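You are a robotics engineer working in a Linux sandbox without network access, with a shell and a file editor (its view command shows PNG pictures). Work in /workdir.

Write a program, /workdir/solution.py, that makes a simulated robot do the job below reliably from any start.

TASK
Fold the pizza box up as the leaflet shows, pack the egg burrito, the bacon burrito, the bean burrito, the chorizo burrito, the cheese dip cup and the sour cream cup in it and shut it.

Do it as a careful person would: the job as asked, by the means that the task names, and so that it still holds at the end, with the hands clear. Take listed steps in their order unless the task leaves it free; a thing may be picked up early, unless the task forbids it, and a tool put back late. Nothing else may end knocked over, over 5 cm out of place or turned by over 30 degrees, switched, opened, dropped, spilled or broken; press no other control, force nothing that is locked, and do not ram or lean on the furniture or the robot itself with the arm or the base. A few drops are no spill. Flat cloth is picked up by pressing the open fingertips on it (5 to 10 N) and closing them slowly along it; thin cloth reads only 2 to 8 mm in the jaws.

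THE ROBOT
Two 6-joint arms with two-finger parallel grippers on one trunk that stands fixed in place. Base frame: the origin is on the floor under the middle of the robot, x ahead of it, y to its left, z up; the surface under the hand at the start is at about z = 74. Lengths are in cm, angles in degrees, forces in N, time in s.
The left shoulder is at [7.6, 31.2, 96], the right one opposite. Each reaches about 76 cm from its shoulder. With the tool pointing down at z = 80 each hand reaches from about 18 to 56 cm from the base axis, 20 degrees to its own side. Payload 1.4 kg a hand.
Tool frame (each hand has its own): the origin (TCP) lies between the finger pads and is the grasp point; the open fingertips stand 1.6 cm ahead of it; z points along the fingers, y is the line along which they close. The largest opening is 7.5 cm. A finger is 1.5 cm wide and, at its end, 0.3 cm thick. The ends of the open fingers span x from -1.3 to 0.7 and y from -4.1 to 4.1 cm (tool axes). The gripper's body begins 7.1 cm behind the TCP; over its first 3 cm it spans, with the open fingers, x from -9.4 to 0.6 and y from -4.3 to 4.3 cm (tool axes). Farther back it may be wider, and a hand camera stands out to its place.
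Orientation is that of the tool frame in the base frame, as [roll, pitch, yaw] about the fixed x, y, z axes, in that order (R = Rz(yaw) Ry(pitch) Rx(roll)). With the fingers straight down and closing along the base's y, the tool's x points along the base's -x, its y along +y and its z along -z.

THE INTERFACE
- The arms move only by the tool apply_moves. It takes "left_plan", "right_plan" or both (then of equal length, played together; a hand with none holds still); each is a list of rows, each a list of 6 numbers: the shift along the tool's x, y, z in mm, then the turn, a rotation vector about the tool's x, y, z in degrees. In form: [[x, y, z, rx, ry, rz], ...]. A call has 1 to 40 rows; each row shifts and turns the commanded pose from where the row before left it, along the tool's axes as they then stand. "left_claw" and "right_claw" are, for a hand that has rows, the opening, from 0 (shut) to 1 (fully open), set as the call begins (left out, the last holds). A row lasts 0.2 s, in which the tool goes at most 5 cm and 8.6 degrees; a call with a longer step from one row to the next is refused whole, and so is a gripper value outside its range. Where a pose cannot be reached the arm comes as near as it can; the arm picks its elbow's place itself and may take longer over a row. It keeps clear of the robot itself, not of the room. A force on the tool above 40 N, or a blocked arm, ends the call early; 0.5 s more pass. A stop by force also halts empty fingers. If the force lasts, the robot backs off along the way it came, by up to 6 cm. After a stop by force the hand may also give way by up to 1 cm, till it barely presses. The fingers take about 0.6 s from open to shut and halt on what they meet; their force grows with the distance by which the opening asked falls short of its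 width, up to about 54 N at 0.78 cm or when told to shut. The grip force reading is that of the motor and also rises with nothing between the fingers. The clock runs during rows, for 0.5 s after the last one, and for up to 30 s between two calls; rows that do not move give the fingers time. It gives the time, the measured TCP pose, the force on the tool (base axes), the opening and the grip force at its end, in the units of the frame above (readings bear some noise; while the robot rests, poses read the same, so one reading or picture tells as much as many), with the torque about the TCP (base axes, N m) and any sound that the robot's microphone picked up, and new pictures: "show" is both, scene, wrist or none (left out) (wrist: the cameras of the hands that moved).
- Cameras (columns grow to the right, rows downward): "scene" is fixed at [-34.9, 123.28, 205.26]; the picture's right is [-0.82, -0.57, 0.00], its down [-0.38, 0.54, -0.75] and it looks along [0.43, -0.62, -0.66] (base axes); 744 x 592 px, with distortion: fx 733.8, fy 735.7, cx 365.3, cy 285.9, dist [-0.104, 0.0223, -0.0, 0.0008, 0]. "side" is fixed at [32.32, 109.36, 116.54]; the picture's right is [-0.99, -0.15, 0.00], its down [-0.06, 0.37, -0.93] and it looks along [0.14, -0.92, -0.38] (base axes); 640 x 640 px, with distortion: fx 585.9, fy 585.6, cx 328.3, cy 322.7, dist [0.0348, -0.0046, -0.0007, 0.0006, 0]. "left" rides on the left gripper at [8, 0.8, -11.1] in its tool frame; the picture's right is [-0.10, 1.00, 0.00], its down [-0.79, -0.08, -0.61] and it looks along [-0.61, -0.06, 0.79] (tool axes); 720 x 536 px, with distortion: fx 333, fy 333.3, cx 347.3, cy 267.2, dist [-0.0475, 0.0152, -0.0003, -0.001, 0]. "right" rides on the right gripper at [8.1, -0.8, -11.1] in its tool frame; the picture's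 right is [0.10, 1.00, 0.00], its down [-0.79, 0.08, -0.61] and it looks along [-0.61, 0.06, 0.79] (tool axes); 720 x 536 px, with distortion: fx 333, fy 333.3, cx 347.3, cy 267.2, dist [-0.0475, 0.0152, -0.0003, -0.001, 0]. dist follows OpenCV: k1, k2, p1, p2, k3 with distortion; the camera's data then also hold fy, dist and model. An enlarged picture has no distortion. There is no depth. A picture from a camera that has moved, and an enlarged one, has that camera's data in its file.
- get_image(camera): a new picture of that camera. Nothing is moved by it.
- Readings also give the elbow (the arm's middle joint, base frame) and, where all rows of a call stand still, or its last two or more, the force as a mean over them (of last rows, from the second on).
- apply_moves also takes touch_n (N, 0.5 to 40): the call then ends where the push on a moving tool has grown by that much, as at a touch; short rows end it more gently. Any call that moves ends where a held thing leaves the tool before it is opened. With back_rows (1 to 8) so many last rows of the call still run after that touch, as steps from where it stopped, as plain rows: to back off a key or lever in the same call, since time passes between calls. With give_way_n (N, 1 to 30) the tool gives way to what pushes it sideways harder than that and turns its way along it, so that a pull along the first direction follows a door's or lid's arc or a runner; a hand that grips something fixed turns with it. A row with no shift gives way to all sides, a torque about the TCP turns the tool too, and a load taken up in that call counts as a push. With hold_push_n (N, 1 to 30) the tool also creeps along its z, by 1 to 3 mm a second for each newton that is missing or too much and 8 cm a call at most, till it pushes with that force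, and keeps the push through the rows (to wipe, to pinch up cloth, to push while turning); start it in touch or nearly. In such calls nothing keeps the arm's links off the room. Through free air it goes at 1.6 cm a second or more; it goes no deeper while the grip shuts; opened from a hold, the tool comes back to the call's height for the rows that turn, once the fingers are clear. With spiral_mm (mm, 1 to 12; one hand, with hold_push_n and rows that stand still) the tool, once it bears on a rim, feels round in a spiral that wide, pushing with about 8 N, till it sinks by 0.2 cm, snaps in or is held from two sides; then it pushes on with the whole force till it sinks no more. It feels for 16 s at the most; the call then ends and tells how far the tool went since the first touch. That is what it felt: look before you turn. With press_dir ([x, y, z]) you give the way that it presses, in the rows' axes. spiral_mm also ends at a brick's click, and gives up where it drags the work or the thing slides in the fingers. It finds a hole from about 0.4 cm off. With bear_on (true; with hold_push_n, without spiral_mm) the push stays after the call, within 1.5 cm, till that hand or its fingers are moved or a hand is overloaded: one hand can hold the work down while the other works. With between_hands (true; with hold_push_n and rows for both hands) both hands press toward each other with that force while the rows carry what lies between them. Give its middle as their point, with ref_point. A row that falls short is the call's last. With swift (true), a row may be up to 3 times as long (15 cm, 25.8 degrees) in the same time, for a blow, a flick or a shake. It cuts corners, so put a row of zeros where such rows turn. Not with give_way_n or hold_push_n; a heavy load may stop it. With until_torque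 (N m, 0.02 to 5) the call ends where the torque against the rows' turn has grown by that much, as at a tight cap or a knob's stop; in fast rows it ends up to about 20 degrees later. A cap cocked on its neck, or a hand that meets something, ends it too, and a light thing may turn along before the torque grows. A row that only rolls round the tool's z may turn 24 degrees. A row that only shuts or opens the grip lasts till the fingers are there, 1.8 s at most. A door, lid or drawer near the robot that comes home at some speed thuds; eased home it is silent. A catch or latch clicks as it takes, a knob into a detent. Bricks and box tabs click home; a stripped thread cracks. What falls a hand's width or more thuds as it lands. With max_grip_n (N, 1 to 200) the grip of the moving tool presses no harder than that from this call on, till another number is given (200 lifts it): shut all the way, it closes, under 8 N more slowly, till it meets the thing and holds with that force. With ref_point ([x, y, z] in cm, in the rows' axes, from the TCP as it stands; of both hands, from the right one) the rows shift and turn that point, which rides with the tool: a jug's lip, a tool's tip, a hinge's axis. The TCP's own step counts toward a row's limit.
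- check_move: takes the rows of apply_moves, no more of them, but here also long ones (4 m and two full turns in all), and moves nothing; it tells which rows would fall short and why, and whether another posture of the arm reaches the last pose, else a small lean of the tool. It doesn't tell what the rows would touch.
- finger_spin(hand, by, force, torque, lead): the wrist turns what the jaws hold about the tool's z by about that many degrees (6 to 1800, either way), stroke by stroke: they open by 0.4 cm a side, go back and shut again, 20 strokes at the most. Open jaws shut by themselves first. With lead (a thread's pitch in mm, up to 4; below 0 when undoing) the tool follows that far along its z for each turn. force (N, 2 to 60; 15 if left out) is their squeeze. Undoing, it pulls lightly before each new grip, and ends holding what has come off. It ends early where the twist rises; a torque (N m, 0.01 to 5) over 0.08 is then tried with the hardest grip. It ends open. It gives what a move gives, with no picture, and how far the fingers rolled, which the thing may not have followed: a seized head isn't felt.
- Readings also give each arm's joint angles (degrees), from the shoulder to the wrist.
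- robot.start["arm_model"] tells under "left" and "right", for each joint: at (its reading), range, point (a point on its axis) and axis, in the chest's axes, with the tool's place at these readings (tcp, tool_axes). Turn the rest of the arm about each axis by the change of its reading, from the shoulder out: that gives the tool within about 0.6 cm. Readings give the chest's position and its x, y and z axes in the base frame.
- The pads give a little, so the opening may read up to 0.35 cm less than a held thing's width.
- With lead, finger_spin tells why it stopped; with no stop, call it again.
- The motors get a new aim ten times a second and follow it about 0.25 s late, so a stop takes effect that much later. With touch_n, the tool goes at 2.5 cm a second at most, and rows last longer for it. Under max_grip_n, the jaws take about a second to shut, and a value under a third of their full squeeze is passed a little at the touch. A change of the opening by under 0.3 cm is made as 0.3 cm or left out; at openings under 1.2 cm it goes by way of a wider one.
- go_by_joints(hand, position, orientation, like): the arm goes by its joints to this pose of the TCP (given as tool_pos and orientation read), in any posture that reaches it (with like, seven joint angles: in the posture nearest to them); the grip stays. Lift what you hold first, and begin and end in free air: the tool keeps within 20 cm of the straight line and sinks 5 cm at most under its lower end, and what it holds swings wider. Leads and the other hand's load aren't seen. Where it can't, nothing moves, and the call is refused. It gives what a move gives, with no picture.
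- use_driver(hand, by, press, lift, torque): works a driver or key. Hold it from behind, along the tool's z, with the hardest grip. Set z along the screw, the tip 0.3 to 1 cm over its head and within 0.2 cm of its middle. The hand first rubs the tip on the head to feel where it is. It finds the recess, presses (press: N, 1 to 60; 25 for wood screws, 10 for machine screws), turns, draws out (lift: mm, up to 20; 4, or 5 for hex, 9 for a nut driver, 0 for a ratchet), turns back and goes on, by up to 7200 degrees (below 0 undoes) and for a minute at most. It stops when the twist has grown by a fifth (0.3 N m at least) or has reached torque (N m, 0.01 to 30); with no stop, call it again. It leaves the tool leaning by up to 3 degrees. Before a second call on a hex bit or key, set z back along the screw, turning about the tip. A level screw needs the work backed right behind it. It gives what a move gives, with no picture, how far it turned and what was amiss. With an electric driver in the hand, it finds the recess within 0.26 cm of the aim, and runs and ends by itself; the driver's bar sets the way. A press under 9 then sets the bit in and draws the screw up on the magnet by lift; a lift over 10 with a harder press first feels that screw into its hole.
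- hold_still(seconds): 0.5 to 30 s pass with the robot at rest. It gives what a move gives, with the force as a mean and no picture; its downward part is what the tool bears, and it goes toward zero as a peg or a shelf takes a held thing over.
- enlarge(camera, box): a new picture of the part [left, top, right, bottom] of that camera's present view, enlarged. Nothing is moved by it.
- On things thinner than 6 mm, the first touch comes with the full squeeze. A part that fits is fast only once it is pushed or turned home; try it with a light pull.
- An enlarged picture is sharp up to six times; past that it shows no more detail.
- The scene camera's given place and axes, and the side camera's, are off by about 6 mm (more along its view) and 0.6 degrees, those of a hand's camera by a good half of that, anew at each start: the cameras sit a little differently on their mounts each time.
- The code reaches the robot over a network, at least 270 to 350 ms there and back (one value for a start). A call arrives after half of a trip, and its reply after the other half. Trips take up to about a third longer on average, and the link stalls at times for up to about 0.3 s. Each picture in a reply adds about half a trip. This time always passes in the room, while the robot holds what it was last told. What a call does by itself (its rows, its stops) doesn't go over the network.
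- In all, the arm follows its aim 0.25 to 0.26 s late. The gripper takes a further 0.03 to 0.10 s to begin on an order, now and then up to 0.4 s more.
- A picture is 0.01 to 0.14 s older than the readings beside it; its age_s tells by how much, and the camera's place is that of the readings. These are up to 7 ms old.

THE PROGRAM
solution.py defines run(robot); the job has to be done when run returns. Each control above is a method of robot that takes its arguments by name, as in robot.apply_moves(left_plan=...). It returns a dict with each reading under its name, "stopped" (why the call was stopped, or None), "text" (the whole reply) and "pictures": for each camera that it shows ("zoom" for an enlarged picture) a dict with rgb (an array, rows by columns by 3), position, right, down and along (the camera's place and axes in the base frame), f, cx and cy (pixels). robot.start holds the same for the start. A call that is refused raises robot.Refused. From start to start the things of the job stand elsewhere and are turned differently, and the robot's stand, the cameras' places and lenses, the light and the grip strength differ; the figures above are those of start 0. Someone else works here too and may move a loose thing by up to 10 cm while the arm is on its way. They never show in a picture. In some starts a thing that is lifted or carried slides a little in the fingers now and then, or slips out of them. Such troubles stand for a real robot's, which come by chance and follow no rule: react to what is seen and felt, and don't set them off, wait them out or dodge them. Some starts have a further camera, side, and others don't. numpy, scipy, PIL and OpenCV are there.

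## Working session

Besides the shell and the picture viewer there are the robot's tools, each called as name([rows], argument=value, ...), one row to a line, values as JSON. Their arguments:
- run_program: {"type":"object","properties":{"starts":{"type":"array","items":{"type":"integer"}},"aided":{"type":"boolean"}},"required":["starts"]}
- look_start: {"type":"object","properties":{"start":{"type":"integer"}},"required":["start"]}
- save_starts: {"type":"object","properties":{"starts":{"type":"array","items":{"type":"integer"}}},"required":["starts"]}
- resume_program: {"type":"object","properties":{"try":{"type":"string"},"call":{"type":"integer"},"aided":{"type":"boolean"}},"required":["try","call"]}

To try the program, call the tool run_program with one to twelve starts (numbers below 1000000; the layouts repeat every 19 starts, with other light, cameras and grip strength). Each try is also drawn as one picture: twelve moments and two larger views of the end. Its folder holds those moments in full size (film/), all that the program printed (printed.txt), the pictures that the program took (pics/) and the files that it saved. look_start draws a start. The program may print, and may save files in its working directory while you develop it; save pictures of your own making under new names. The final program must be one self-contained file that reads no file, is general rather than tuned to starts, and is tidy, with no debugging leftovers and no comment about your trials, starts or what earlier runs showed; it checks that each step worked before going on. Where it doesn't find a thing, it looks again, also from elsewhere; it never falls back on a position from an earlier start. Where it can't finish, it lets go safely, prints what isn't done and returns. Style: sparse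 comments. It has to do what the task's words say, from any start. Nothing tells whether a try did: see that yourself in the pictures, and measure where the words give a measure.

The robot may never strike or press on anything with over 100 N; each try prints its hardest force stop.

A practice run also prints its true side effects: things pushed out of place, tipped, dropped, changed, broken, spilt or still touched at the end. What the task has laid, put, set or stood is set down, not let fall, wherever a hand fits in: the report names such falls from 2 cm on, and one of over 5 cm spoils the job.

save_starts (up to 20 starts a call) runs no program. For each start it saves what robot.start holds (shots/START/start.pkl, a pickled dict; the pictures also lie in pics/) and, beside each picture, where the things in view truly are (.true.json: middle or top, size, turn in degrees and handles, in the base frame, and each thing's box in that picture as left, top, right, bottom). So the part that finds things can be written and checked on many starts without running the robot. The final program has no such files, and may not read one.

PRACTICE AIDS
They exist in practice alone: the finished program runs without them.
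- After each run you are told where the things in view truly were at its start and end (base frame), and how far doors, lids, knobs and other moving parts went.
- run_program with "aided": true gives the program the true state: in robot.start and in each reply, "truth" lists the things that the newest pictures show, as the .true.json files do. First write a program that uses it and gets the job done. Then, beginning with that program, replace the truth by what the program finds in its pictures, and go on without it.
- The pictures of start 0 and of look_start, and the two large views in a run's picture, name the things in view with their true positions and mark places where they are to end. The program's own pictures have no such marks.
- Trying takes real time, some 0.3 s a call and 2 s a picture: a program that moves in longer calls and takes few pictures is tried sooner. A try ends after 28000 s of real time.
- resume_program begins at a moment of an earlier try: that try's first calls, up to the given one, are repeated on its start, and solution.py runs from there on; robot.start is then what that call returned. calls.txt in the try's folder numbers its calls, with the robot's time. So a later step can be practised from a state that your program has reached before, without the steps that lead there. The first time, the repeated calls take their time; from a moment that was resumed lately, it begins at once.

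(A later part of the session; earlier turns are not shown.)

```bash
cd /workdir; sed -n 520,1000p dev/core.py
```

```text
    def bearing(self, p):
        return np.degrees(np.arctan2(p[..., 1] - self.base[1], p[..., 0] - self.base[0]))

    def joints(self, T):
        """The joint angles for tool poses, and the degrees left to the nearest limit."""
        wrist = at(T, (-4.4, 0, -16.63))
        swing = self.bearing(wrist)
        R = turn(UP, -swing) @ rot(T)
        yaw = np.degrees(np.arcsin(np.clip(R[..., 1, 2], -1, 1)))
        pitch = np.degrees(np.arctan2(-R[..., 2, 2], R[..., 0, 2]))
        left = np.swapaxes(turn(V, pitch) @ turn(UP, yaw) @ FLANGE, -1, -2) @ R
        roll = np.degrees(np.arctan2(left[..., 1, 0], left[..., 0, 0]))
        out = norm((wrist - self.base)[..., :2]) - 2 - 7.4 * cos(pitch)
        high = wrist[..., 2] - self.base[2] + 7.4 * sin(pitch)
        upper, fore, span = 26.4, math.hypot(24.5, 6), np.hypot(out, high)
        lift = np.degrees(np.arctan2(high, out)
                          + np.arccos(np.clip((upper ** 2 + span ** 2 - fore ** 2) / (2 * upper * span), -1, 1)))
        drop = np.degrees(np.arctan2(high - upper * sin(lift), out - upper * cos(lift)) - math.atan2(6, 24.5))
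        q = np.stack([-self.side * swing, 90 - lift, lift - drop, pitch + drop,
                      90 + self.side * yaw, -self.side * roll], -1)
        read = q - self.offsets
        return q, np.minimum(4 * (upper + fore - span) - 4, np.minimum(read - LOWEST, HIGHEST - read).min(-1))

    def links(self, q):
        """The frames of the six joints and of the tool."""
        steps = [pose(self.base, turn(UP, -self.side * q[..., 0])), pose((2, 0, 0), turn(V, q[..., 1])),
                 pose((0, 0, 26.4), turn(V, q[..., 2] - 90)), pose((24.5, 0, 6), turn(V, q[..., 3])),
                 pose((7.4, 0, 0), turn(UP, self.side * (q[..., 4] - 90)) @ FLANGE),
                 pose(R=turn(UP, -self.side * q[..., 5])), pose((4.4, 0, 16.63))]
        frames = steps[:1]
        for step in steps[1:]:
            frames.append(frames[-1] @ step)
        return frames

    def levers(self, q, point):
        """The joints' torques for each newton along x, y and z at the point."""
        axes = (-self.side * UP, V, V, V, -self.side * U, -self.side * UP)
        return np.stack([np.cross(spin(rot(frame), axis), (point - pos(frame)) / 100)
                         for frame, axis in zip(self.links(q), axes)], -2)

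    def pushing(self, T, force, spot=TIP):
        """The pose to ask for, so that the soft arm stays at T while a spot of the tool pushes with the force."""
        q, give = self.give(T, force, spot)
        return self.links(q + give * borne(give)[..., None])[-1]

    def within(self, T):
        """The pose on the way to T that does not strain the wrist from where it is."""
        q, goal = self.joints(np.array([self.pose, T]))[0]
        return self.links(q + (goal - q) * borne((goal - q) * 1.1))[-1]

    def give(self, T, force, spot=TIP):
        q = self.joints(T)[0]
        return q, np.degrees(spin(self.levers(q, at(T, spot)), force) / STIFFNESS)

    def force(self):
        """The push at the fingertips, from how far the joints fall short."""
        q, weight = self.joints(self.reading)[0], 1 / np.array([.4, .7, 1., .1, .1, .1])
        torque = np.radians(self.joints(self.aim)[0] - q) * STIFFNESS
        return np.linalg.lstsq(self.levers(q, at(self.reading, TIP)) * weight[:, None], torque * weight, rcond=None)[0]

    def balls(self, q, opening):
        frames = self.links(q)
        fingers = np.stack([(FINGER + [0, opening / 2, 0, 0]) * [1, side, 1, 1] for side in (-1, 1)], 1).reshape(-1, 4)
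        parts = [(frames[-1], fingers), (frames[-1], HAND * [1, self.side, 1, 1])]
        parts += [(frames[i], balls) for i, balls in LINKS.items()]
        if self.load is not None:
            parts.append((frames[-1], self.load))
        middles = [balls[:, :3] @ np.swapaxes(rot(T), -1, -2) + pos(T)[..., None, :] for T, balls in parts]
        return np.concatenate(middles, -2), np.concatenate([balls[:, 3] for _, balls in parts])


def borne(give):
    """The share of a force that the wrist bears without stalling."""
    return 10 / np.maximum(abs(give[..., 3:]).max(-1), 10)


def block_gap(middles, radii, block):
    frame, half = block
    return (norm(np.maximum(abs((middles - pos(frame)) @ rot(frame)) - half, 0)) - radii).min(-1)


def ball_gap(middles, radii, others, other_radii):
    squares = (middles ** 2).sum(-1)[..., None] + (others ** 2).sum(-1) - 2 * middles @ others.T
    return (np.sqrt(np.maximum(squares, 0)) - radii[:, None] - other_radii).min((-1, -2))


def upright(heading, lean=0., toward=0.):
    """The tool pointing down with its camera toward the heading, then leant to point toward another one."""
    return turn(spin(turn(UP, toward), -V), lean) @ turn(UP, np.asarray(heading, float) + 180) @ DOWN


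def stances(leans=(0, 12, 24, 36), step=30):
    heading, lean, toward = grid(range(0, 360, step), leans, range(0, 360, 30))
    keep = (lean > 0) | (toward == 0)
    return upright(heading[keep], lean[keep], toward[keep]), lean[keep]


CROSSBAR = pose((4, 0, 83.75)), np.array([12.6, 45, 2.75])
MAST = pose((-4, 0, 120)), np.array([5.5, 5, 35])


def calibrate(arms, sightings, place):
    """Set the joints' offsets from views of the box and their fits. Gives the box's place."""
    slop = np.diag(np.square([.4, .4, .4, .2, .2, .2]))
    weights = [np.linalg.cholesky(np.linalg.inv(fit.doubt[ERROR, ERROR] + slop)).T for _, fit in sightings]

    def misses(x):
        parts = [x[:12] / np.tile([.6, 2.5, 2.5, 4, 3, 3], 2), (x[12:] - place[[0, 1, 5]]) / 4]
        for (view, fit), weight in zip(sightings, weights):
            tool = view.arm.true(view.reading, x[:12].reshape(2, 6)[arms.index(view.arm)])
            error = inverse(view.tool) @ box_pose(fit.state[PLACE]) @ inverse(flat(*x[12:])) @ tool
            parts.append(weight @ (np.concatenate([rotvec(rot(error)), pos(error)]) - fit.state[ERROR]))
        return np.concatenate(parts)

    x = least_squares(misses, np.concatenate([np.zeros(12), place[[0, 1, 5]]]), loss='soft_l1', max_nfev=15).x
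    for arm, offsets in zip(arms, x[:12].reshape(2, 6)):
        arm.offsets = offsets
    return place_of(x[12:])


# ---------------------------------------------------------------- moving about

class Cell:
    """The robot, what is known of the things before it, and safe moves among them."""

    def __init__(self, robot):
        self.robot = robot
        self.left, self.right = self.arms = Arm('left'), Arm('right')
        self.place, self.angles = None, np.zeros(len(NAMES))
        self.items, self.leaflet, self.bare, self.firm, self.packed = {}, None, None, (), []
        self.edge, self.clicks, self.misses = (0., 0.), 0, 0
        self.random = np.random.default_rng(0)
        self.note(robot.start)
        for arm in self.arms:
            self.take_over(arm)

    @property
    def box(self):
        return box_pose(self.place)

    @property
    def spot(self):
        return self.place[[0, 1, 5]]

    def other(self, arm):
        return self.right if arm is self.left else self.left

    def angle(self, panel):
        return self.angles[NAMES.index(panel)]

    def expect(self, panel, angle):
        self.angles[NAMES.index(panel)] = angle

    def frame(self, panel):
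        return self.box @ panel_frames(self.angles)[NAMES.index(panel)]

    def inland(self, points):
        """How far points lie beyond the table's near edge."""
        return points[..., 0] - np.polyval(self.edge, points[..., 1])

    def note(self, reply):
        self.clicks += reply['text'].count('click')
        for arm in self.arms:
            turned = Rotation.from_euler('xyz', reply[arm.name + '_orientation'], degrees=True)
            arm.reading = pose(reply[arm.name + '_tool_pos'], turned.as_matrix())
            arm.opening, arm.grip = reply[arm.name + '_gripper_width'], reply[arm.name + '_gripper_force']
            arm.twist = rot(arm.reading).T @ reply[arm.name + '_wrist_torque']

    def take_over(self, arm):
        """Make the commanded pose a known one."""
        arm.aim = arm.sent = arm.reading
        arm.trail, arm.astray = np.zeros(6), False
        orientation = Rotation.from_matrix(rot(arm.aim)).as_euler('xyz', degrees=True)
        try:
            self.note(self.robot.go_by_joints(hand=arm.name, position=pos(arm.aim).tolist(), orientation=orientation.tolist(),
                                              like=np.insert(arm.joints(arm.aim)[0], 2, 0).tolist()))
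        except self.robot.Refused:
            pass

    def move(self, arm, way, rows=None, opening=None, squeeze=None, speed=3., swing=6.5):
        """Lead the tool through the poses. Tells whether it came through without a stop."""
        way = arm.as_read(np.reshape(way, (-1, 4, 4)))
        aims, last = [], arm.aim
        for goal, least in zip(way, np.broadcast_to(rows or 1, len(way))):
            count = max(least, math.ceil(norm(pos(goal) - pos(last)) / speed),
                        math.ceil(norm(rotvec(rot(last).T @ rot(goal))) / swing))
            aims += list(blend(last, goal, np.arange(1, count + 1) / count))
            last = goal
        options = {} if squeeze is None else {'max_grip_n': squeeze}
        if opening is not None:
            options[arm.name + '_claw'] = float(np.clip(opening / 7.5, 0, 1))
        while aims:
            reply = self.play(arm, aims[:40], options)
            if not reply['stopped']:
                aims = aims[40:]
            elif 'held thing left' in reply['stopped'] and arm.load is None:
                aims = aims[int(re.search(r'row (\d+)', reply['stopped']).group(1)):] or aims[-1:]
            else:
                return False
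        return True

    def play(self, arm, aims, options):
        plan, passed = [], []
        for aim in aims:
            passed.append((arm.aim, arm.sent))
            before, q = arm.joints(np.array([arm.aim, aim]))[0]
            arm.trail = np.clip(arm.trail + np.clip((q - before) / .3, -1, 1), -1, 1)
            goal = arm.links(np.clip(q + arm.trail * FRICTION, LOWEST + .5, HIGHEST - .5))[-1]
            step = inverse(arm.sent) @ goal
            shift, swing = pos(step), rotvec(rot(step))
            share = min(1, 4.9 / max(norm(shift), 1e-6), 8.5 / max(norm(swing), 1e-6))
            plan.append([round(float(x), 4) for x in (*(shift * share * 10), *(swing * share))])
            arm.aim, arm.sent = aim, arm.sent @ pose(shift * share, turn(swing * share, 1.))
        holding = norm(pos(self.other(arm).aim) - pos(self.other(arm).reading)) > 2
        reply = self.robot.apply_moves(**{arm.name + '_plan': plan}, **options)
        self.note(reply)
        if 'now the measured one' in reply['text']:
            for each in self.arms:
                each.aim = each.sent = each.reading
                each.trail, each.astray = np.zeros(6), True
            if holding:
                raise Failed('a stop made both hands give way')
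        elif short := re.search(r'out of reach.*?row (\d+)', reply['text']):
            (arm.aim, arm.sent), arm.astray = passed[int(short.group(1)) - 1], True
            if norm(pos(aims[-1]) - pos(arm.aim)) > .3:
                raise Failed(f'the {arm.name} hand could not reach its aim')
        return reply

    def set_grip(self, arm, opening, squeeze=200, rows=4):
        return self.move(arm, arm.goal, rows, opening, squeeze)

    def settle(self, arm, goal, within=.2):
        """Bring the free tool onto the pose."""
        self.move(arm, goal)
        for _ in range(3):
            miss = pos(goal) - pos(arm.pose)
            if norm(miss) < within or norm(pos(arm.goal) - pos(goal)) > 1:
                break
            self.move(arm, pose(miss * .6) @ arm.goal, 2)

    # ---- clearance

    def panel_blocks(self, skip=(), angles=None):
        if self.place is None:
            return []
        frames = self.box @ panel_frames(self.angles if angles is None else angles)
        return [(frame @ pose((*(outline.max(0) + outline.min(0)) / 2, 0)), np.array([*np.ptp(outline, axis=0) / 2, CARD]))
                for name, frame, outline in zip(NAMES, frames, OUTLINES) if name not in skip]

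    def item_blocks(self, skip=()):
        return [(flat(*spot, TABLE + SIZES[name][2] / 2), SIZES[name] / 2)
                for name, spot in self.items.items() if name not in skip]

    def own_room(self, arm, way, opening, others):
        """The room left to the joints' limits, the crossbar and the other arm."""
        q, slack = arm.joints(way)
        middles, radii = arm.balls(q, opening)
        room = np.minimum((slack - 2) / 3, block_gap(middles, radii, CROSSBAR))
        for block in (CROSSBAR, MAST):
            room = np.minimum(room, block_gap(*arm.balls(q - arm.offsets, opening), block) - .8)
        room = np.minimum(room, (norm((middles - arm.base)[..., :HAND_BALLS, :2]) - radii[:HAND_BALLS]).min(-1) - 11)
        room = np.minimum(room, room * 4)
        if others is None:
            others = [self.other(arm).pose, self.other(arm).goal]
        for T in others:
            other = self.other(arm)
            room = np.minimum(room, ball_gap(middles, radii, *other.balls(other.joints(T)[0], 5.)) - 2.2)
        return room, middles, radii

    def room(self, arm, way, opening=0., skip=(), free=FINGER_BALLS, others=None, blocks=()):
        """The least clearance at each pose, in cm. The first so many balls of the fingers may touch card."""
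        room, middles, radii = self.own_room(arm, way, opening, others)
        room = np.minimum(room, (middles[..., TIP_BALLS:, 2] - radii[TIP_BALLS:]).min(-1) - TABLE + 1)
        for block in [*self.item_blocks(skip), *blocks]:
            room = np.minimum(room, block_gap(middles, radii, block) - .4)
        if self.leaflet is not None:
            room = np.minimum(room, block_gap(middles, radii * 1.3, self.leaflet) - .4)
        for block in self.panel_blocks(skip):
            room = np.minimum(room, block_gap(middles[..., free:, :], radii[free:], block) + .3 * (free > 0))
        return room

    def choose(self, arm, ways, cost, force=None, spot=TIP, others=None, **options):
        """The best of the ways (by stance, then by step) and its score, which is below -20 if it is barred."""
        room = self.room(arm, ways, others=others, **options).min(1)
        if force is not None:
            loaded = self.own_room(arm, arm.pushing(ways, force, spot), options.get('opening', 0.), others)[0]
            room = np.minimum(room, loaded.min(1) + .5)
            cost = cost + 15 * (1 - borne(arm.give(ways, force, spot)[1]).min(1))
        score = np.minimum(room, 2.5) - cost + np.where(room < 0, room * 10 - 30, 0)
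        # A step that has failed is tried in a somewhat different stance.
        best = (score + np.random.default_rng(self.misses).random(len(score)) * min(self.misses, 3) * .3).argmax()
        return int(best), score[best]

    def pick_way(self, arm, ways, cost, force=None, **options):
        best, score = self.choose(arm, ways, cost, force, **options)
        return self.viable(arm, (score, best))

    @staticmethod
    def viable(arm, plan):
        score, way = plan
        if score < -42:
            raise Failed(f'the {arm.name} hand has no room')
        return way

    def travel(self, arm, goal, opening=None):
        """Go through free air to the pose, round whatever is in the way."""
        if norm(pos(arm.aim) - pos(arm.reading)) > 2.5:
            self.move(arm, arm.pose, 4)
        if arm.astray:
            self.take_over(arm)
        if opening is not None and opening < arm.opening - 1 and self.room(arm, goal, arm.opening, free=0) < 1:
            self.set_grip(arm, opening)
        start, end = arm.joints(np.array([arm.goal, goal]))[0]
        wide = max(arm.opening, opening or 0)
        shares = np.linspace(0, 1, 9)[:, None]
        for scatter in (0, 8, 16, 28, 40):
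            count = 120 if scatter else 1
            noise = self.random.normal(size=(count, 2, 6)) * [1, .7, .7, 1, .8, .8] * scatter
            noise += self.random.normal(size=(count, 1, 6)) * scatter * .7 + np.array([0, -.5, -.3, 0, 0, 0]) * scatter
            vias = start + (end - start) * np.array([[.25], [.75]]) + noise
            knots = np.concatenate([np.tile(start, (count, 1, 1)), vias, np.tile(end, (count, 1, 1))], 1)
            q = (knots[:, :-1, None] + (knots[:, 1:] - knots[:, :-1])[:, :, None] * shares).reshape(count, -1, 6)
            way = arm.links(np.clip(q, LOWEST + arm.offsets, HIGHEST + arm.offsets))[-1]
            room = np.minimum(self.room(arm, way, wide, free=0), pos(way)[..., 2] - TABLE - 2)
            # Close to either end, the way need not be roomier than that end is.
            need = np.minimum(room[:, :1] - .3 + .35 * norm(pos(way) - pos(way[:, :1])),
                              room[:, -1:] - .3 + .35 * norm(pos(way) - pos(way[:, -1:])))
            short = np.maximum(np.minimum(need, 1.8) - room, 0).max(1)
            best = (short * 100 + norm(np.diff(pos(way), axis=1)).sum(1) + .1 * norm(np.diff(q, axis=1)).sum(1)).argmin()
            if short[best] < .02 * scatter + .01:
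                break
        else:
            raise Failed(f'no free way for the {arm.name} hand')
        knots, way = np.clip(knots[best], LOWEST + arm.offsets + 1, HIGHEST + arm.offsets - 1), []
        for a, b in zip(knots, knots[1:]):
            ends = arm.links(np.array([a, b]))[-1]
            count = math.ceil(max(abs(b - a).max() / 5, norm(pos(ends[1]) - pos(ends[0])) / 2.6, .1))
            way += list(arm.links(a + (b - a) * np.arange(1, count + 1)[:, None] / count)[-1])
        if not self.move(arm, way, opening=opening,
                         squeeze=None if opening is None else 200, speed=4., swing=7.5):
            raise Failed(f'the {arm.name} hand was stopped on its way')

    def park(self, arm):
        """Out to the arm's own side, clear of the work."""
        if pos(arm.pose)[1] * arm.side > 38 and pos(arm.pose)[2] > 94:
            return
        x, y, z = grid((26, 30), (40, 46, 52), (96, 102))
        spots = np.column_stack([x, y * arm.side, z])
        ways = pose(spots, upright(arm.bearing(spots) + 180))[:, None]
        self.travel(arm, ways[self.choose(arm, ways, abs(y - 46) * .02, opening=7.5, free=0)[0], 0])


# ---------------------------------------------------------------- looking

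# High poses of the left hand for a look round: x, y, z, lean and where it points to.
LOOKOUTS = ((29, 28, 98, 5, -35), (33, 12, 99, 12, -15), (32, 24, 100, 38, -10), (34, 44, 100, 24, 0), (28, 46, 98, 0, 20))
GROUND = np.column_stack(grid(range(0, 90), range(-80, 80), [TABLE])).reshape(90, 160, 3)


def merit(fits):
    return sum(fit.agree - fit.disagree for fit in fits)


def near_edge(bare):
    """The line along which the table begins, from a map of where it was seen."""
    y = np.arange(-55, 56)
    first = (bare[:-2] & bare[1:-1] & bare[2:])[:, y + 80].argmax(0) - .5
    lines = np.column_stack(grid(np.linspace(-.15, .15, 31), np.arange(5, 35, .5)))
    beyond = first - lines[:, :1] * y - lines[:, 1:]
    return lines[(np.maximum(1.2 - abs(beyond), 0) - .3 * (beyond > 1.2)).sum(1).argmax()]


def in_sight(cameras, points):
    """How well each hand camera sees each point; the fingers hide part of the picture's lower half."""
    local = at(inverse(cameras)[:, None], points)
    across, down = np.moveaxis(local[..., :2] / np.maximum(local[..., 2:], 1), -1, 0)
    return ((abs(across) < 1) & (down > -.76)) * np.where(down < -.15, 1, .4 * (down < .3))


class Eyes(Cell):
    """Finding the things, and keeping the model of the box true."""

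    def view(self, arm):
        view = View(self.robot.get_image(camera=arm.name)['pictures'][arm.name], arm)
        arm.mount = view.mount
        for each in self.arms:
            view.hide(*each.balls(each.joints(each.pose)[0], each.opening))
        return view

    def watch(self, arm, point, distance, heading=None):
        """A view from a hand that points at the point."""
        R, lean = stances((0, 12, 24, 36, 48))
        farther = np.array([0, 5, 11.])[:, None]
        ways = touch(point, R, UP * (distance + farther[..., None])).reshape(-1, 1, 4, 4)
        if heading is None:
            steep = unit(pos(ways @ arm.mount) - point)[..., 2].reshape(len(farther), -1)
            cost = norm(rotvec(rot(arm.pose).T @ R)) * .004 + 6 * (1 - steep)
        else:
            cost = 2 - 2 * R[:, :, 0] @ turn(UP, heading)[:, 0]
        self.travel(arm, ways[self.pick_way(arm, ways, (lean * .03 + farther * .15 + cost).ravel(), opening=7.5, free=0), 0], 7.5)
        return self.view(arm)

    def look_round(self, aside=0.):
        views = []
        for arm in self.arms:
            self.park(self.other(arm))
            for x, y, z, lean, toward in LOOKOUTS:
                goal = pose((x, y * arm.side, z), upright(180 + toward * arm.side + aside, lean, toward * arm.side + aside))
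                if self.room(arm, goal[None], 7.5, free=0)[0] > 0:
                    self.travel(arm, goal, 7.5)
                    views.append(self.view(arm))
        return views

    def tune(self, views):
        """Calibrate both arms on views of the flat blank. Tells whether most of the views agree afterwards."""
        for arm in self.arms:
            shifts = [shift for shift in (mount_shift(view) for view in views if view.arm is arm) if shift is not None]
            arm.shift = np.median(shifts, 0) if shifts else arm.shift
        spread = np.concatenate([[3, 3, 3, 1.5, 1.5, 1], np.zeros(6 + len(NAMES))])
        for first in (0, 2, 4):
            state = np.concatenate([np.zeros(6), self.place, self.angles])
            fits = [(view, fit_box(view, state, spread, (40, 28, 20, 14, 10, 7, 5, 3.5, 2.5, 2, 1.6)[first:])) for view in views]
            fits = [(view, fit) for view, fit in fits if fit.agree > 60 and fit.disagree < .25 * fit.agree]
            self.place = calibrate(self.arms, fits, self.place)
            for view in views:
                view.locate()
        errors = [[norm(fit.state[3:6]) for view, fit in fits if view.arm is arm] for arm in self.arms]
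        return all(len(error) > 1 and np.percentile(error, 75) < 1.1 for error in errors)

    def explore(self):
        """Find the blank, the leaflet and the food, and calibrate the arms."""
        for aside in (0, 20, -20):
            views = self.look_round(aside)
            for arm in self.arms:
                table = np.hstack([view.sample(GROUND[28:72, 28:140].reshape(-1, 3)) for view in views if view.arm is arm])
                table = table[:2, table[2] > -.45]
                arm.white[:2] += np.median(table[:, table[0] < np.percentile(table[0], 10) + .15], 1)
            start = np.concatenate([place_of((40, 0, 0)), self.angles])
            self.place = cover_box(views, start, np.concatenate([[4, 5, 0, 0, 0, 10], self.angles * 0]), self.random)[:6]
            self.tune(views)
            foot, sketches = find_leaflet(views)
            if sketches < 5:
                continue
            self.leaflet = flat(*foot) @ LEAFLET @ pose(U * 15.5), np.array([15.5, 21.3, .3])
            for arm, along in ((self.right, (-15, 12)), (self.left, (33, 12))):
                for u, v, heading in ((-12, along[0], 140), (12, along[0], 90), (12, along[1], 220), (-12, along[1], 270)):
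                    views.append(self.watch(arm, at(self.box, (u, v, 0)), 11, heading * arm.side))
                self.park(arm)
            if self.tune(views):
                break
        else:
            raise Failed('the blank and the leaflet could not be made out')
        self.leaflet = flat(*find_leaflet(views)[0]) @ LEAFLET @ pose(U * 15.5), self.leaflet[1]
        self.items = {name: self.guesses(views, name)[0] for name in SIZES}
        warmth, _, light, _ = np.stack([view.sample(GROUND) for view in views], 1)
        self.bare = np.where(np.isfinite(light), np.where((light > -.55) & (warmth > -.09), 1, -1), 0).sum(0) > 0
        self.edge = near_edge(self.bare)
        for name in SIZES:
            self.seek(name, views)

    def guesses(self, views, name):
        """Where the views show the thing, the likeliest spot first."""
        found, guesses = [find_item(view, name, (47, 0), (35, 70), self.leaflet) for view in views], []
        for spot, _ in sorted(found, key=lambda one: -one[1] * sum(like ** 4 for other, like in found if norm((other - one[0])[:2]) < 3)):
            if all(norm((spot - other)[:2]) > 4 for other in guesses):
                guesses.append(spot)
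        return guesses[:3]

    def confirm(self, name, guess, least=.55):
        arm = self.left if guess[1] > 5 else self.right
        if self.other(arm).side * pos(self.other(arm).pose)[1] < 30:
            self.park(self.other(arm))
        for distance in (13, 18):
            spot, like = find_item(self.watch(arm, (*guess[:2], TABLE + 2), distance), name, guess, 13, self.leaflet)
            if like > least:
                self.items[name] = spot
                if norm((spot - guess)[:2]) < 4:
                    return True
                guess = spot
        return False
```

```bash
cd /workdir; sed -n 1000,1500p dev/core.py
```

```text
        return False

    def seek(self, name, views=()):
        """Find a thing by a close look: where it was last seen, else wherever a look round shows it."""
        if name in self.items and self.confirm(name, self.items[name]):
            return
        for aside, least in ((0, .55), (20, .48), (-20, .4)):
            views = views or self.look_round(aside)
            if any(self.confirm(name, guess, least) for guess in self.guesses(views, name)):
                return
            views = ()
        raise Failed(f'the {name} could not be found')

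    def spread(self, loose=()):
        """How far the box's place and angles may be from what is thought."""
        stirred = (self.angles > 4) | np.isin(NAMES, EARS) & (max(map(self.angle, SIDES)) > 80)
        held = [*self.firm, *(('back', 'lid') if abs(self.place[3]) > 1 else ())]
        angles = np.where(np.isin(NAMES, loose), 15, 3 * stirred) * ~np.isin(NAMES, held)
        return np.array([1, 1, 0, 0, 0, 2, *angles], float)

    def match(self, views, start, spread):
        state, spread = np.concatenate([np.zeros(6), start]), np.concatenate([[.5, .5, .5, .25, .25, .25], spread])
        return [fit_box(view, state, spread) for view in views]

    def adopt(self, view, fits):
        """Take the box's place and angles from the fits, and the arm's error from that of the last view."""
        free = 6 + np.flatnonzero(np.diag(fits[0].doubt)[6:])
        weights = [np.linalg.inv(fit.doubt[np.ix_(free, free)]) for fit in fits]
        state = fits[-1].state.copy()
        state[free] = np.linalg.solve(sum(weights), sum(weight @ fit.state[free] for weight, fit in zip(weights, fits)))
        self.place, self.angles = state[PLACE], np.maximum(state[ANGLES], LEAST)
        view.arm.bias = rot(view.tool) @ state[3:6]

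    def aim(self, arm, way, panel='base'):
        """Look from the start of a way, and fit the way to where the panel is seen."""
        view, before, start = self.view(arm), self.frame(panel), np.concatenate([self.place, self.angles])
        fits = self.match([view], start, self.spread())
        if fits[0].disagree > .35 * fits[0].agree + 10:
            others = self.match([view], cover_box([view], start, self.spread(), self.random), self.spread())
            fits = others if merit(others) > max(merit(fits), 0) + 30 else fits
        if fits[0].agree > 20 and merit(fits) > 0:
            self.adopt(view, fits)
        moved = self.frame(panel) @ inverse(before) @ way
        if norm(pos(moved) - pos(way)).max() > 3 + min(self.misses, 2) * .5:
            raise Failed('the box has moved')
        return moved

    def telling(self, cameras, panel):
        """The share of the panel that each camera would see against the table, were its fold not as thought."""
        i = NAMES.index(panel)
        otherwise = np.where(np.isin(NAMES, panel), 60 * (self.angles[i] < 20), self.angles)
        frames = self.box @ panel_frames(np.array([self.angles, otherwise]))
        shares = 0
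        for one, other in (frames, frames[::-1]):
            points = at(one[i], CORNERS[i, :4] * .75 + CORNERS[i, :4].mean(0) * .25)
            depths = card_depth(other, (points - pos(cameras)[:, None]).reshape(-1, 3), np.repeat(pos(cameras), 4, 0))
            shares = shares + (np.isinf(depths).reshape(-1, 4) * in_sight(cameras, points)).mean(1) / 2
        return shares

    def overlook(self, arm, panels, earlier):
        """A view that takes in the base and the panels, from another side than the earlier ones."""
        corners = at((self.box @ panel_frames(self.angles))[:, None], CORNERS[:, :4])
        points = corners[np.isin(NAMES, ['base', *(panels or SIDES)])].reshape(-1, 3)
        R, lean = stances((0, 12, 24, 36, 48))
        far = np.array([26, 32, 38, 46.])[:, None, None]
        ways = touch(points.mean(0), R, (8 - .3 * far) * U + (far - 11) * UP).reshape(-1, 4, 4)
        cameras = np.array([*(view.camera() for view in earlier), *(ways @ arm.mount)])
        cost = 14 * (1 - in_sight(cameras, points).mean(1))
        for panel in panels:
            shares = self.telling(cameras, panel)
            cost -= 16 / len(panels) * np.minimum(shares + shares[:len(earlier)].sum() / 2, .3)
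        for camera in cameras[:len(earlier)]:
            cost += np.maximum(3 - norm(pos(cameras) - pos(camera)) / 8, 0)
        cost = cost[len(earlier):] + np.tile(lean * .02 + norm(rotvec(rot(arm.pose).T @ R)) * .004, len(far))
        self.travel(arm, ways[self.pick_way(arm, ways[:, None], cost - cost.min(), opening=7.5, free=0)], 7.5)
        return self.view(arm)

    def inspect(self, arm, *panels):
        """Gauge the box, and above all these panels, from two sides or more."""
        views = []
        for count in (2, 3, 4):
            while len(views) < count:
                views.append(self.overlook(arm, panels, views))
            spread = self.spread(panels if count == 2 else [name for name, angle in zip(NAMES, self.angles) if angle > 4 or name in panels])
            start = cover_box(views, np.concatenate([self.place, self.angles]), spread * (count - 1), self.random)
            for _ in range(2):
                fits = self.match(views, start, np.minimum(spread, 8))
                self.adopt(views[-1], fits)
                start = np.concatenate([self.place, self.angles])
            if merit(fits) > max(60, (1.05 - .1 * count) * sum(fit.agree for fit in fits)):
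                return


# ---------------------------------------------------------------- handling card

# Points along the edges of the two shut fingers.
SHUT_FINGERS = np.array([(x, side * (.3 + .3 * back), 1.6 - back) for back in np.arange(0, 6, .5)
                         for x in (.55, -1. - .25 * back - .07 * back ** 2) for side in (-1, 1)])
# Where the fingers push on a panel, how far they overfold it, and with how many newtons at most.
SWEEPS = {'near side': ((-3, 4.3), 158, 13), 'far side': ((3, 4.3), 158, 13),
          'near wing': ((13.5, 3.1), 165, 16), 'far wing': ((-13.5, 3.1), 165, 16)}
# Where a panel may be pinched, from which slants and cants, and the angles between which it is turned.
PINCHES = {'near wing': ([(17.2, 2.7)], (-90, -75, -60, -45, -30), (0, -12, 12), 45, 105),
           'far wing': ([(-17.2, 2.7)], (90, 75, 60, 45, 30), (0, -12, 12), 45, 105),
           'flap': ([(0, 2.5), (-4, 2.5), (4, 2.5)], (0, -20, 20, -40, 40), (0, -12, 12), 0, 105),
           **{ear: ([(3.4 * side, 3.9)], np.array([-90, -82, -98, -74, -106]) * side, (0,), -45, 148)
              for ear, side in zip(EARS, (1, -1, -1, 1))}}


def at_rest(angle):
    """Where a crease springs back to from this angle."""
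    return .62 * angle - 10


class Hands(Eyes):
    """Ways of holding, shifting and creasing the card."""

    def frames_of(self, panel, angles):
        states = np.tile(self.angles, (len(angles), 1))
        states[:, NAMES.index(panel)] = angles
        return self.box @ panel_frames(states)[:, NAMES.index(panel)]

    def press_way(self, arm, alongs, newtons, avoid=(), blocks=()):
        """The way of a shut hand that holds the card down, clear of the other hand's poses; earlier places are preferred."""
        R, lean = stances()
        v, u = grid(alongs, (0, -4, 4))
        spots = at(self.box, np.column_stack([u, v, u * 0 + .3]))
        ways = touch(spots[:, None, None] + np.outer([7, 0], UP), R[:, None]).reshape(-1, 2, 4, 4)
        cost = lean * .02 + abs(v - alongs[0])[:, None] * .25
        best, score = self.choose(arm, ways, cost.ravel(), np.outer([0, -newtons], UP), others=avoid, free=2, blocks=blocks)
        return score, ways[best]

    def press(self, arm, plan, newtons):
        way = self.viable(arm, plan)
        self.travel(arm, way[0], 0)
        self.move(arm, [pose(UP * 1.2) @ way[1], pose(UP * -.5) @ way[1], arm.pushing(way[1], -UP * newtons)], (1, 4, 7))
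        return way[1]

    def lift_off(self, arm, opening=None, height=6.):
        """Stop pushing, let go and back away upward."""
        here = arm.pose
        self.move(arm, here, 3)
        if opening is not None:
            self.set_grip(arm, opening)
        outward = turn(UP, arm.bearing(pos(here))) @ V
        lean = np.arange(0, 31, 5.)
        ways = pose(pos(here) + UP * height * np.array([[.5], [1]]), turn(-outward, np.outer(lean, [.5, 1])) @ rot(here))
        room = self.own_room(arm, ways, arm.opening, None)[0].min(1)
        self.move(arm, ways[(np.minimum(room, .5) - lean * .01).argmax()])

    def wall_way(self, arm, walls, alongs, moves=(), others=None):
        """The way of a hand that pinches one of the standing walls from above and can follow the moves."""
        spots = [(self.frames_of(wall, [self.angle(wall)])[0], along * (1 if wall == 'near side' else -1))
                 for wall in walls for along in alongs]
        which, sign, lean = grid(range(len(spots)), (90, -90), range(-42, 43, 7))
        point = np.array([at(frame, np.array([along, 3.5, 0])) for frame, along in spots])[which.astype(int)]
        heading = np.array([yaw_of(frame) for frame, _ in spots])[which.astype(int)]
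        grips = pose(point, upright(heading + 90 + sign) @ turn(V, lean))
        ways = np.array([pose(UP * 6), np.eye(4), *moves]) @ grips[:, None]
        best, score = self.choose(arm, ways, abs(lean) * .02 + which % len(alongs) * .1, -UP * 8,
                                  others=others, opening=4., skip=[*walls, *FRONT[1:]])
        return score, ways[best]

    def grip_wall(self, arm, plan):
        way = self.viable(arm, plan)
        self.travel(arm, way[0], 4.)
        grip = self.aim(arm, way)[1]
        self.move(arm, grip, 4)
        self.move(arm, grip, 6, 0, 25)
        if arm.opening < .08:
            raise Failed('the fingers missed the wall')
        return grip

    def box_room(self, spots):
        """How far the card keeps from the leaflet and the loose things at these spots."""
        points = at(flat(*np.transpose(spots))[:, None], at(panel_frames(self.angles)[EDGE_PANEL], EDGE_POINT)[::3])
        return min(block_gap(points, 0, block).min() for block in [self.leaflet, *self.item_blocks()])

    def best_spot(self, spots, merit):
        """The spot for the box where merit() is highest. Earlier spots are preferred; if all are poor, others round them are tried."""
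        def score(spot):
            self.place = place_of(spot)
            room = self.box_room([spot])
            if room < least or self.box_room(np.linspace(here, spot, 5)) < least:
                return room - 999
            tried = self.misses > 1 and norm((spot - here) / [1, 1, 2]) < 3
            return merit() + min(room, 3) * .5 + min(self.inland(spot) - 9, 0) - tried

        place, here = self.place, self.spot
        least, free = min(.5, self.box_room([here]) - .3), np.ptp(spots, axis=0) > 0
        scores = [score(spot) - i / len(spots) for i, spot in enumerate(spots)]
        for reach in ((6, 10, 18), (6, 10, 18), (2, 3, 5)):
            if max(scores) < -4:
                more = spots[np.argmax(scores)] + self.random.uniform(-1, 1, (150, 3)) * reach * free
                spots, scores = np.vstack([spots, more]), scores + [score(spot) - 1 for spot in more]
        self.place = place
        return spots[int(np.argmax(scores))]

    def carry(self, arm, spot, newtons=0):
        """Move the box, held by a wall, to the spot and bear down on it."""
        grips = flat(*np.linspace(self.spot, spot, 4).T) @ inverse(self.box) @ arm.pose
        self.move(arm, [*(pose(UP * .3) @ grips), arm.pushing(grips[-1], -UP * newtons)], speed=1.5, swing=2.)
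        self.place = place_of(spot)

    def drag(self, shift):
        """Slide the card over the table under the fingertips."""
        plans = {arm: self.press_way(arm, (4, 0, 9, 20), 10) for arm in self.arms}
        arm = max(self.arms, key=lambda a: min(plans[a][0], self.own_room(a, pose(shift) @ plans[a][1][1], 0, [])[0]))
        self.park(self.other(arm))
        start = self.press(arm, plans[arm], 10)
        self.move(arm, arm.pushing(pose(shift) @ start, unit(shift) * 4.3 - UP * 10), speed=.8)
        self.place[:2] += pos(arm.pose)[:2] - pos(start)[:2]
        self.lift_off(arm)
        self.inspect(arm)

    def shift_box(self, spot):
        """Take the box by a standing wall and move it to the spot; with no wall to take, drag it."""
        if norm((spot - self.spot) / [1, 1, 2]) < 1.2:
            return
        walls = [wall for wall in ('front', *SIDES) if self.angle(wall) > (80 if wall == 'front' else 55)]
        moves = flat(*np.linspace(self.spot, spot, 3)[1:].T) @ inverse(self.box)
        plans = {arm: self.wall_way(arm, walls, (0, 5, -5), moves, []) if walls else (-99, None) for arm in self.arms}
        arm = max(self.arms, key=lambda a: plans[a][0])
        if plans[arm][0] < -20:
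            return self.drag((spot - self.spot) * [1, 1, 0])
        self.park(self.other(arm))
        self.grip_wall(arm, plans[arm])
        self.carry(arm, spot)
        self.lift_off(arm, 4.)
        self.inspect(arm)

    def arrange(self, merit, spots):
        """Shift the box to one of the spots if the next step has too little room where it is."""
        if merit() < -2 or self.misses % 3 == 2:
            self.shift_box(self.best_spot(spots, merit))

    def against(self, panel, angles, spot, R):
        """Poses (by stance, then by angle) in which the shut fingers lie against the panel's outer face."""
        frames = self.frames_of(panel, angles)
        local = np.swapaxes(rot(frames), -1, -2) @ R[:, None]
        points = (SHUT_FINGERS - TIP) @ np.swapaxes(local, -1, -2) + [*spot, 0]
        outline = OUTLINES[NAMES.index(panel)]
        side, offset = np.roll(outline, -1, 0) - outline, points[..., None, :2] - outline
        over = (side[:, 0] * offset[..., 1] - side[:, 1] * offset[..., 0] > 0).all(-1)
        depth = np.where(over, points[..., 2], 0).max(-1) + CARD
        return frames @ touch(np.array([*spot, 0]) - UP * depth[..., None], local), frames[:, :3, 2]

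    def sweep_way(self, arm, panel, others=None):
        """The way of a shut hand that comes down behind the panel and overfolds it, and the panel's normals."""
        spot, last, most = SWEEPS[panel]
        R, lean = stances((0, 10, 20, 30, 40), 15)
        facing = R[:, :, 0] @ self.frames_of(panel, [90])[0, :3, 2]
        cost = lean * .02 - facing + 3 * abs(R[:, :, 2] @ self.box[:3, 1] + .4 * arm.side)
        ways, normals = self.against(panel, np.linspace(max(self.angle(panel), 55), last, 10), spot, R)
        ways[:, :2, 2, 3] += np.maximum(TABLE + 1.5 - at(ways[:, :2], TIP)[..., 2], 0)
        entry = pose(unit(normals[0] * [1, 1, 0]) * -1.6 + np.outer([4.5, 0], UP))
        ways = np.concatenate([entry @ ways[:, :1], ways], 1)
        forces = np.vstack([np.zeros((2, 3)), normals * np.array([1, 1.5, 2, 2.5, 3, 3.5, 4.5, 6, 9, 13])[:, None]])
        best, score = self.choose(arm, ways, cost, forces, others=others, skip=[panel])
        return score, ways[best], normals

    def overfold(self, arm, panel):
        """Push the panel far past upright, harder wherever the hand lags, so that it springs back to upright."""
        *plan, normals = self.sweep_way(arm, panel)
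        way = self.viable(arm, plan)
        self.travel(arm, way[0], 0)
        way = self.aim(arm, way, PANELS[panel][0])
        self.settle(arm, way[1])
        step, astray, newtons, most = 0, np.zeros(3), 1., SWEEPS[panel][2]
        for _ in range(24):
            self.move(arm, arm.within(arm.pushing(pose(astray) @ way[step + 2], normals[step] * newtons)), 2)
            miss = at(way[step + 2], TIP) - at(arm.pose, TIP)
            lag = miss @ normals[step]
            astray = np.clip(astray + .5 * (miss - lag * normals[step]), -1.5, 1.5)
            if lag < (.2 if step == 9 else .8) or newtons >= most:
                if step == 9:
                    break
                step += 1
            newtons = np.clip(newtons + min(lag * 1.5, 2), 0, most)
        self.move(arm, way[[-4, -6, -8]], 2)
        self.lift_off(arm, height=7.)
        self.expect(panel, 87)

    def pinch_way(self, arm, panel, others=None):
        """The way of a hand that takes the panel by its faces and turns it: in, round, back and out."""
        spots, slants, cants, first, top = PINCHES[panel]
        first = max(first, self.angle(panel))
        which, slant, sign, cant = grid(range(len(spots)), slants, (90, -90), cants)
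        R = turn(UP, slant) @ turn(U, 90 + cant) @ turn(UP, sign + 90)
        grips = touch(np.array([(*spot, 0) for spot in spots])[which.astype(int)], R, TIP * .6)
        angles = np.linspace(first, top, 7)
        ways = self.frames_of(panel, [first, first, *angles[1:], at_rest(top), at_rest(top)]) @ grips[:, None]
        lying = self.frames_of(panel, [self.angle(panel)] * 2) @ grips[:, None]
        ways[:, :2] = touch(at(lying, TIP * .6), rot(ways[:, :2]), TIP * .6)
        ways[:, [0, -1]] = ways[:, [0, -1]] @ pose(UP * -5)
        best, score = self.choose(arm, ways, abs(slant - slants[0]) * .02 + abs(cant) * .05 + which * .1,
                                  others=others, opening=1., skip=[panel], free=6)
        return score, ways[best]

    def pinch_fold(self, arm, panel):
        way = self.viable(arm, self.pinch_way(arm, panel))
        self.travel(arm, way[0], 6.3 if panel in WINGS else 4.5)
        way = self.aim(arm, way, PANELS[panel][0])
        self.move(arm, way[1], 4)
        self.move(arm, way[1], 6, 0, 20 if panel in EARS else 40)
        if arm.opening < .08:
            self.set_grip(arm, 4.)
            self.move(arm, way[0], 3)
            if panel in EARS:
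                # An ear that stands over card shows no outline, so it may be farther in than it looks.
                self.expect(panel, 62 if self.angle(panel) < 45 else 20)
            raise Failed(f'the fingers missed the {panel}')
        self.expect(panel, at_rest(PINCHES[panel][-1]))
        self.move(arm, way[2:-2], 2)
        self.move(arm, [*way[-4:-6:-1], way[-2]])
        self.set_grip(arm, 2.5)
        self.move(arm, way[-1], 3)


class Astride:
    """An open hand set across a crease. Points are in the crease's frame (along, outward, up) and place one fingertip."""

    def __init__(self, arm, crease, sign, lean, outer=False):
        self.arm, self.crease, self.sign, self.lean = arm, crease, sign, lean
        self.R = turn(UP, 90 - 90 * sign) @ DOWN @ turn(V, lean)
        self.corner, self.side = -.3 - .7 * np.sign(lean), sign if outer else -sign

    def finger(self, width, share=1.):
        return np.stack(np.broadcast_arrays(self.corner, self.side * width / 2 * share, 1.6), -1)

    def pose(self, point, width, roll):
        return self.crease @ touch(point, turn(U, roll) @ self.R, self.finger(width))

    def loaded(self, point, width, roll, down, inward=0., share=1.):
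        force = rot(self.crease) @ (0, -inward, -down)
        return self.arm.pushing(self.pose(point, width, roll), force, self.finger(width, share))

    def point(self, like=None):
        """Where the fingertip is, at the height of an earlier point if one is given."""
        point = at(inverse(self.crease) @ self.arm.pose, self.finger(self.arm.opening))
        return point if like is None else np.array([*point[:2], like[2]])


# ---------------------------------------------------------------- folding the tray

WALL = 5.55
HEEL = np.array([-9.4, 0, -7.1])
FLAT_SPOT, TRAY_SPOT = np.array([38, 0, 0.]), np.array([39, -11, 0.])


def near_spots(spot, *changes):
    return spot + np.column_stack(grid(*changes))


class Tray(Hands):
    """The leaflet's steps up to the locked front wall."""

    def wedge_plan(self, arm, wall):
        along, sign, lean = grid((0, -3.5, 3.5, -7, 7), (1, -1), range(-30, 31, 5))
        crease = self.frames_of(wall, [0])[0]
        hands = Astride(arm, crease @ pose(np.outer(along, U)), sign, lean)
        steps = ((4, 6.4, -12, 0), (.3, 6.4, -12, 3), (0, 5.85, -3, 25), (0, 5.5, 18, 24), (0, 5.2, 45, 9), (0, 0, 0, 8), (0, 0, 45, 5))
        ways = np.stack([hands.pose(UP * high, width, roll) for high, width, roll, _ in steps], 1)
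        spots = np.stack([hands.finger(step[1]) for step in steps], 1)
        overhang = np.maximum(1.5 - self.inland(at(hands.crease, V * (WALL + 1))), 0)
        cost = np.maximum(abs(lean) * .03, abs(lean) * .15 - .6) + abs(along) * .1 + overhang * 10 + 30 * (overhang > .7)
        best, score = self.choose(arm, ways, cost, np.outer([step[3] for step in steps], -UP), spots,
                                  others=[], opening=5., skip=[wall, 'base'])
        return score, Astride(arm, crease @ pose(U * along[best]), sign[best], lean[best])

    def catch_edge(self, hand):
        """Bring the outer fingertip against the wall's edge and press both down. Gives the roll at which they bear alike."""
        arm, width, point = hand.arm, WALL + .9, np.array([0, WALL + .95, -CARD])
        outer = Astride(arm, hand.crease, hand.sign, hand.lean, True)
        self.travel(arm, outer.pose(point + UP * 4, width, -12), width)
        hand.crease = outer.crease = self.aim(arm, hand.crease)
        self.move(arm, outer.pose(point + UP * 1.2, width, -12), 3)
        point[:2] += .7 * (point - outer.point())[:2]
        self.move(arm, [outer.pose(point - UP * .7, width, -12), outer.loaded(point - UP * .4, width, -12, 3)], (6, 2))
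        point, sink = outer.point(), 0.
        for step in range(1, 8):
            self.move(arm, outer.loaded(point - V * min(.6 * step, 1.8) - UP * sink, width, -12, 3, .8 * step), 3)
            _, out, up = outer.point() - point
            if out < -1.5:
                break
            sink += max(up - .05, 0)
        roll, outer_bore = -6., False
        point = outer.point() + width * (UP * sin(6) - V)
        for rows in (8, *[1] * 11):
            self.move(arm, hand.loaded(point, width, roll, 25, 2, 0), rows)
            twist = hand.sign * arm.twist[0]
            if twist > -.1 and outer_bore:
                break
            outer_bore |= twist < -.3
            if roll < -17:
                raise Failed('the outer finger found nothing to bear on')
            change = -2. if not outer_bore else 1.2 if twist < -.55 else .5
            roll += change
            point -= UP * sin(change) * width / 2
        return point, roll - max(0, twist - .1)

    def wedge(self, hand):
        """Raise a flat wall: pin its crease with one finger and lever its edge up with the other, then pinch and fold it."""
        arm = hand.arm
        point, level = self.catch_edge(hand)
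        self.move(arm, hand.loaded(point, WALL + .7, level, 25, 2, 0), 4, 0, 7)
        point, width, roll = hand.point(point), arm.opening, 27
        self.move(arm, [hand.loaded(point, width, level, 25, 3, .1), hand.loaded(point + V * .2, width - .2, level + 3, 25, 4),
                        hand.loaded(point + V * (width - WALL), WALL, level + roll, 24, 3)], (3, 5, 8), 0, 15)
        home = point[1]
        for width, squeeze in ((7.2, 17), *[(6.2, 24)] * 4):
            point = hand.point(point)
            back = V * np.clip(point[1] - home + roll / 40, 0, 2.5)
            self.move(arm, [hand.loaded(point - back, width, level + roll, 14, -1), hand.loaded(point - back, width, level - 2, 20)],
                      (2, roll // 7 + 1), width, 200)
            point = hand.point(point)
            self.move(arm, hand.loaded(point, 5.4, level, 23), 3, 0, squeeze)
            if arm.opening < 1.5:
                break
            if arm.opening > 5.6:
                point = hand.point(point)
                self.move(arm, hand.loaded(point + V * .4, 5.3, level, 23, 1), 3, 5., 200)
            point, width, roll = hand.point(point), arm.opening + .25, 45
            self.move(arm, [hand.loaded(point, width, level + 18, 21), hand.loaded(point, width, level + roll, 14, -1)], (5, 7), 0, squeeze)
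            if arm.grip < 4 or arm.opening < 3.9:
                break
        self.move(arm, hand.loaded(hand.point(point), 0, level + 45, 12), 4, 0, 40)
        point = hand.point(point)
        self.move(arm, [hand.loaded(point, 0, level + 49, 5), hand.pose(point, 0, level)], (4, 8))
        self.lift_off(arm, 5.5)

    def side_wall(self):
        """Raise one of the side walls that still lie flat."""
        def plan():
            plans = [(*self.wedge_plan(arm, wall), wall) for wall in lying for arm in self.arms]
            return max(plans, key=lambda one: min(one[0], 0) + .2 * one[0] + (one[2] == SIDES[0]))

        lying = [wall for wall in SIDES if self.angle(wall) < 50]
        yaws = (0, 12, -12, 24, -24) if len(lying) == 1 else self.spot[2:]
        self.arrange(lambda: plan()[0], near_spots(FLAT_SPOT, (0, -2.5, 2.5, -5, 5, 7, 9, 11, 13), (0, -4, 5), yaws))
        score, hand, wall = plan()
        self.viable(hand.arm, (score, None))
        self.park(self.other(hand.arm))
        self.wedge(hand)
        self.expect(wall, 40)
        self.inspect(hand.arm, wall)

    def square_up(self, panels):
        """Overfold side walls or front ears while the other hand holds the card down."""
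        arm, holder = self.right, self.left
        alongs, newtons = ((7, 9, 13.4, 19), 25) if panels[0] in SIDES else ((19, 25, 13.4), 14)
        way_of, fold = (self.sweep_way, self.overfold) if panels[0] in SIDES else (self.pinch_way, self.pinch_fold)
        self.arrange(lambda: min(way_of(arm, panel, [])[0] for panel in panels), near_spots(FLAT_SPOT, (0, -2.5, 2.5), (0, -4, 4), (0, 8, -8)))
        sweeps = [T for panel in panels for T in way_of(arm, panel, [])[1][1::2]]
        swept = [block for angle in (105, 130, 155) for block in self.panel_blocks(
            ['base', *FRONT, *LID], np.where(np.isin(NAMES, panels), angle, self.angles))]
        plan = self.press_way(holder, alongs, newtons, sweeps, swept)
        self.park(arm)
        self.press(holder, plan, newtons)
        for panel in panels:
            fold(arm, panel)
        self.lift_off(holder)
        self.park(holder)
        self.inspect(arm, *panels)

    def front_way(self, arm, steps, alongs, leans, outer):
        """A hand across the front crease, and its way through the steps: outward, up, opening, roll, force outward and up."""
        along, sign, lean = grid(alongs, (1, -1), leans)
        crease = self.frames_of('front', [0])[0]
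        hands = Astride(arm, crease @ pose(np.outer(along, U)), sign, lean, outer)
        ways = np.stack([hands.pose((0, out, up), width, -roll) for out, up, width, roll, *_ in steps], 1)
        spots = np.stack([hands.finger(step[2]) for step in steps], 1)
        forces = np.array([(0, *step[4:]) for step in steps]) @ rot(crease).T
        best, score = self.choose(arm, ways, abs(lean) * .04, forces, spots, others=[], opening=6., skip=FRONT + FRONT_EARS * (not outer), free=6)
        return score, arm.pushing(ways[best], forces, spots[best])

    def hold_side(self, holder, avoid, moves=()):
        return self.grip_wall(holder, self.wall_way(holder, SIDES, (5, 8), moves, list(avoid)))

    def front_wall(self):
        """Tip the blank to get a finger under the front wall, and raise it."""
        arm, holder = self.right, self.left
        steps = [(15, 7, 7, 45, 0, 0), (13.4, 1.6, 7, 45, 0, 0), (9.8, 1.6, 7, 45, -1.5, 0)]
        steps += [(radius * cos(angle), radius * sin(angle), 7, 45, -along * cos(angle) - across * sin(angle), across * cos(angle) - along * sin(angle))
                  for angle, radius, along, across in ((20, 9.5, 1, 2.5), (30, 8.8, .7, 3), (40, 8, .5, 3.5), (55, 7.3, 0, 4),
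                                                       (70, 6.9, 0, 4.5), (82, 6.7, 0, 4.5), (91, 6.7, 0, 4.5))]
        way = self.viable(arm, self.front_way(arm, steps + [(9, 6.2, 7, 45, 0, 0), (14, 9, 7, 45, 0, 0)], (0,), range(-30, 31, 10), True))
        self.park(arm)
        grip = self.hold_side(holder, way[3::3], [pose(UP * 6)])
        self.travel(arm, way[0], 7.)
        way = self.aim(arm, way)
        self.move(arm, way[1], 4)
        self.move(holder, pose(UP * 6) @ grip, 6)
        self.move(arm, way[2], 6)
        self.move(holder, [grip, holder.pushing(grip, -UP * 12)], (6, 5))
        self.move(arm, way[3:-2], 4)
        self.move(arm, way[-2:], (6, 2))
        self.expect('front', 46)
        self.lift_off(holder, 4.)
        self.park(holder)
        self.inspect(arm, *FRONT)
```

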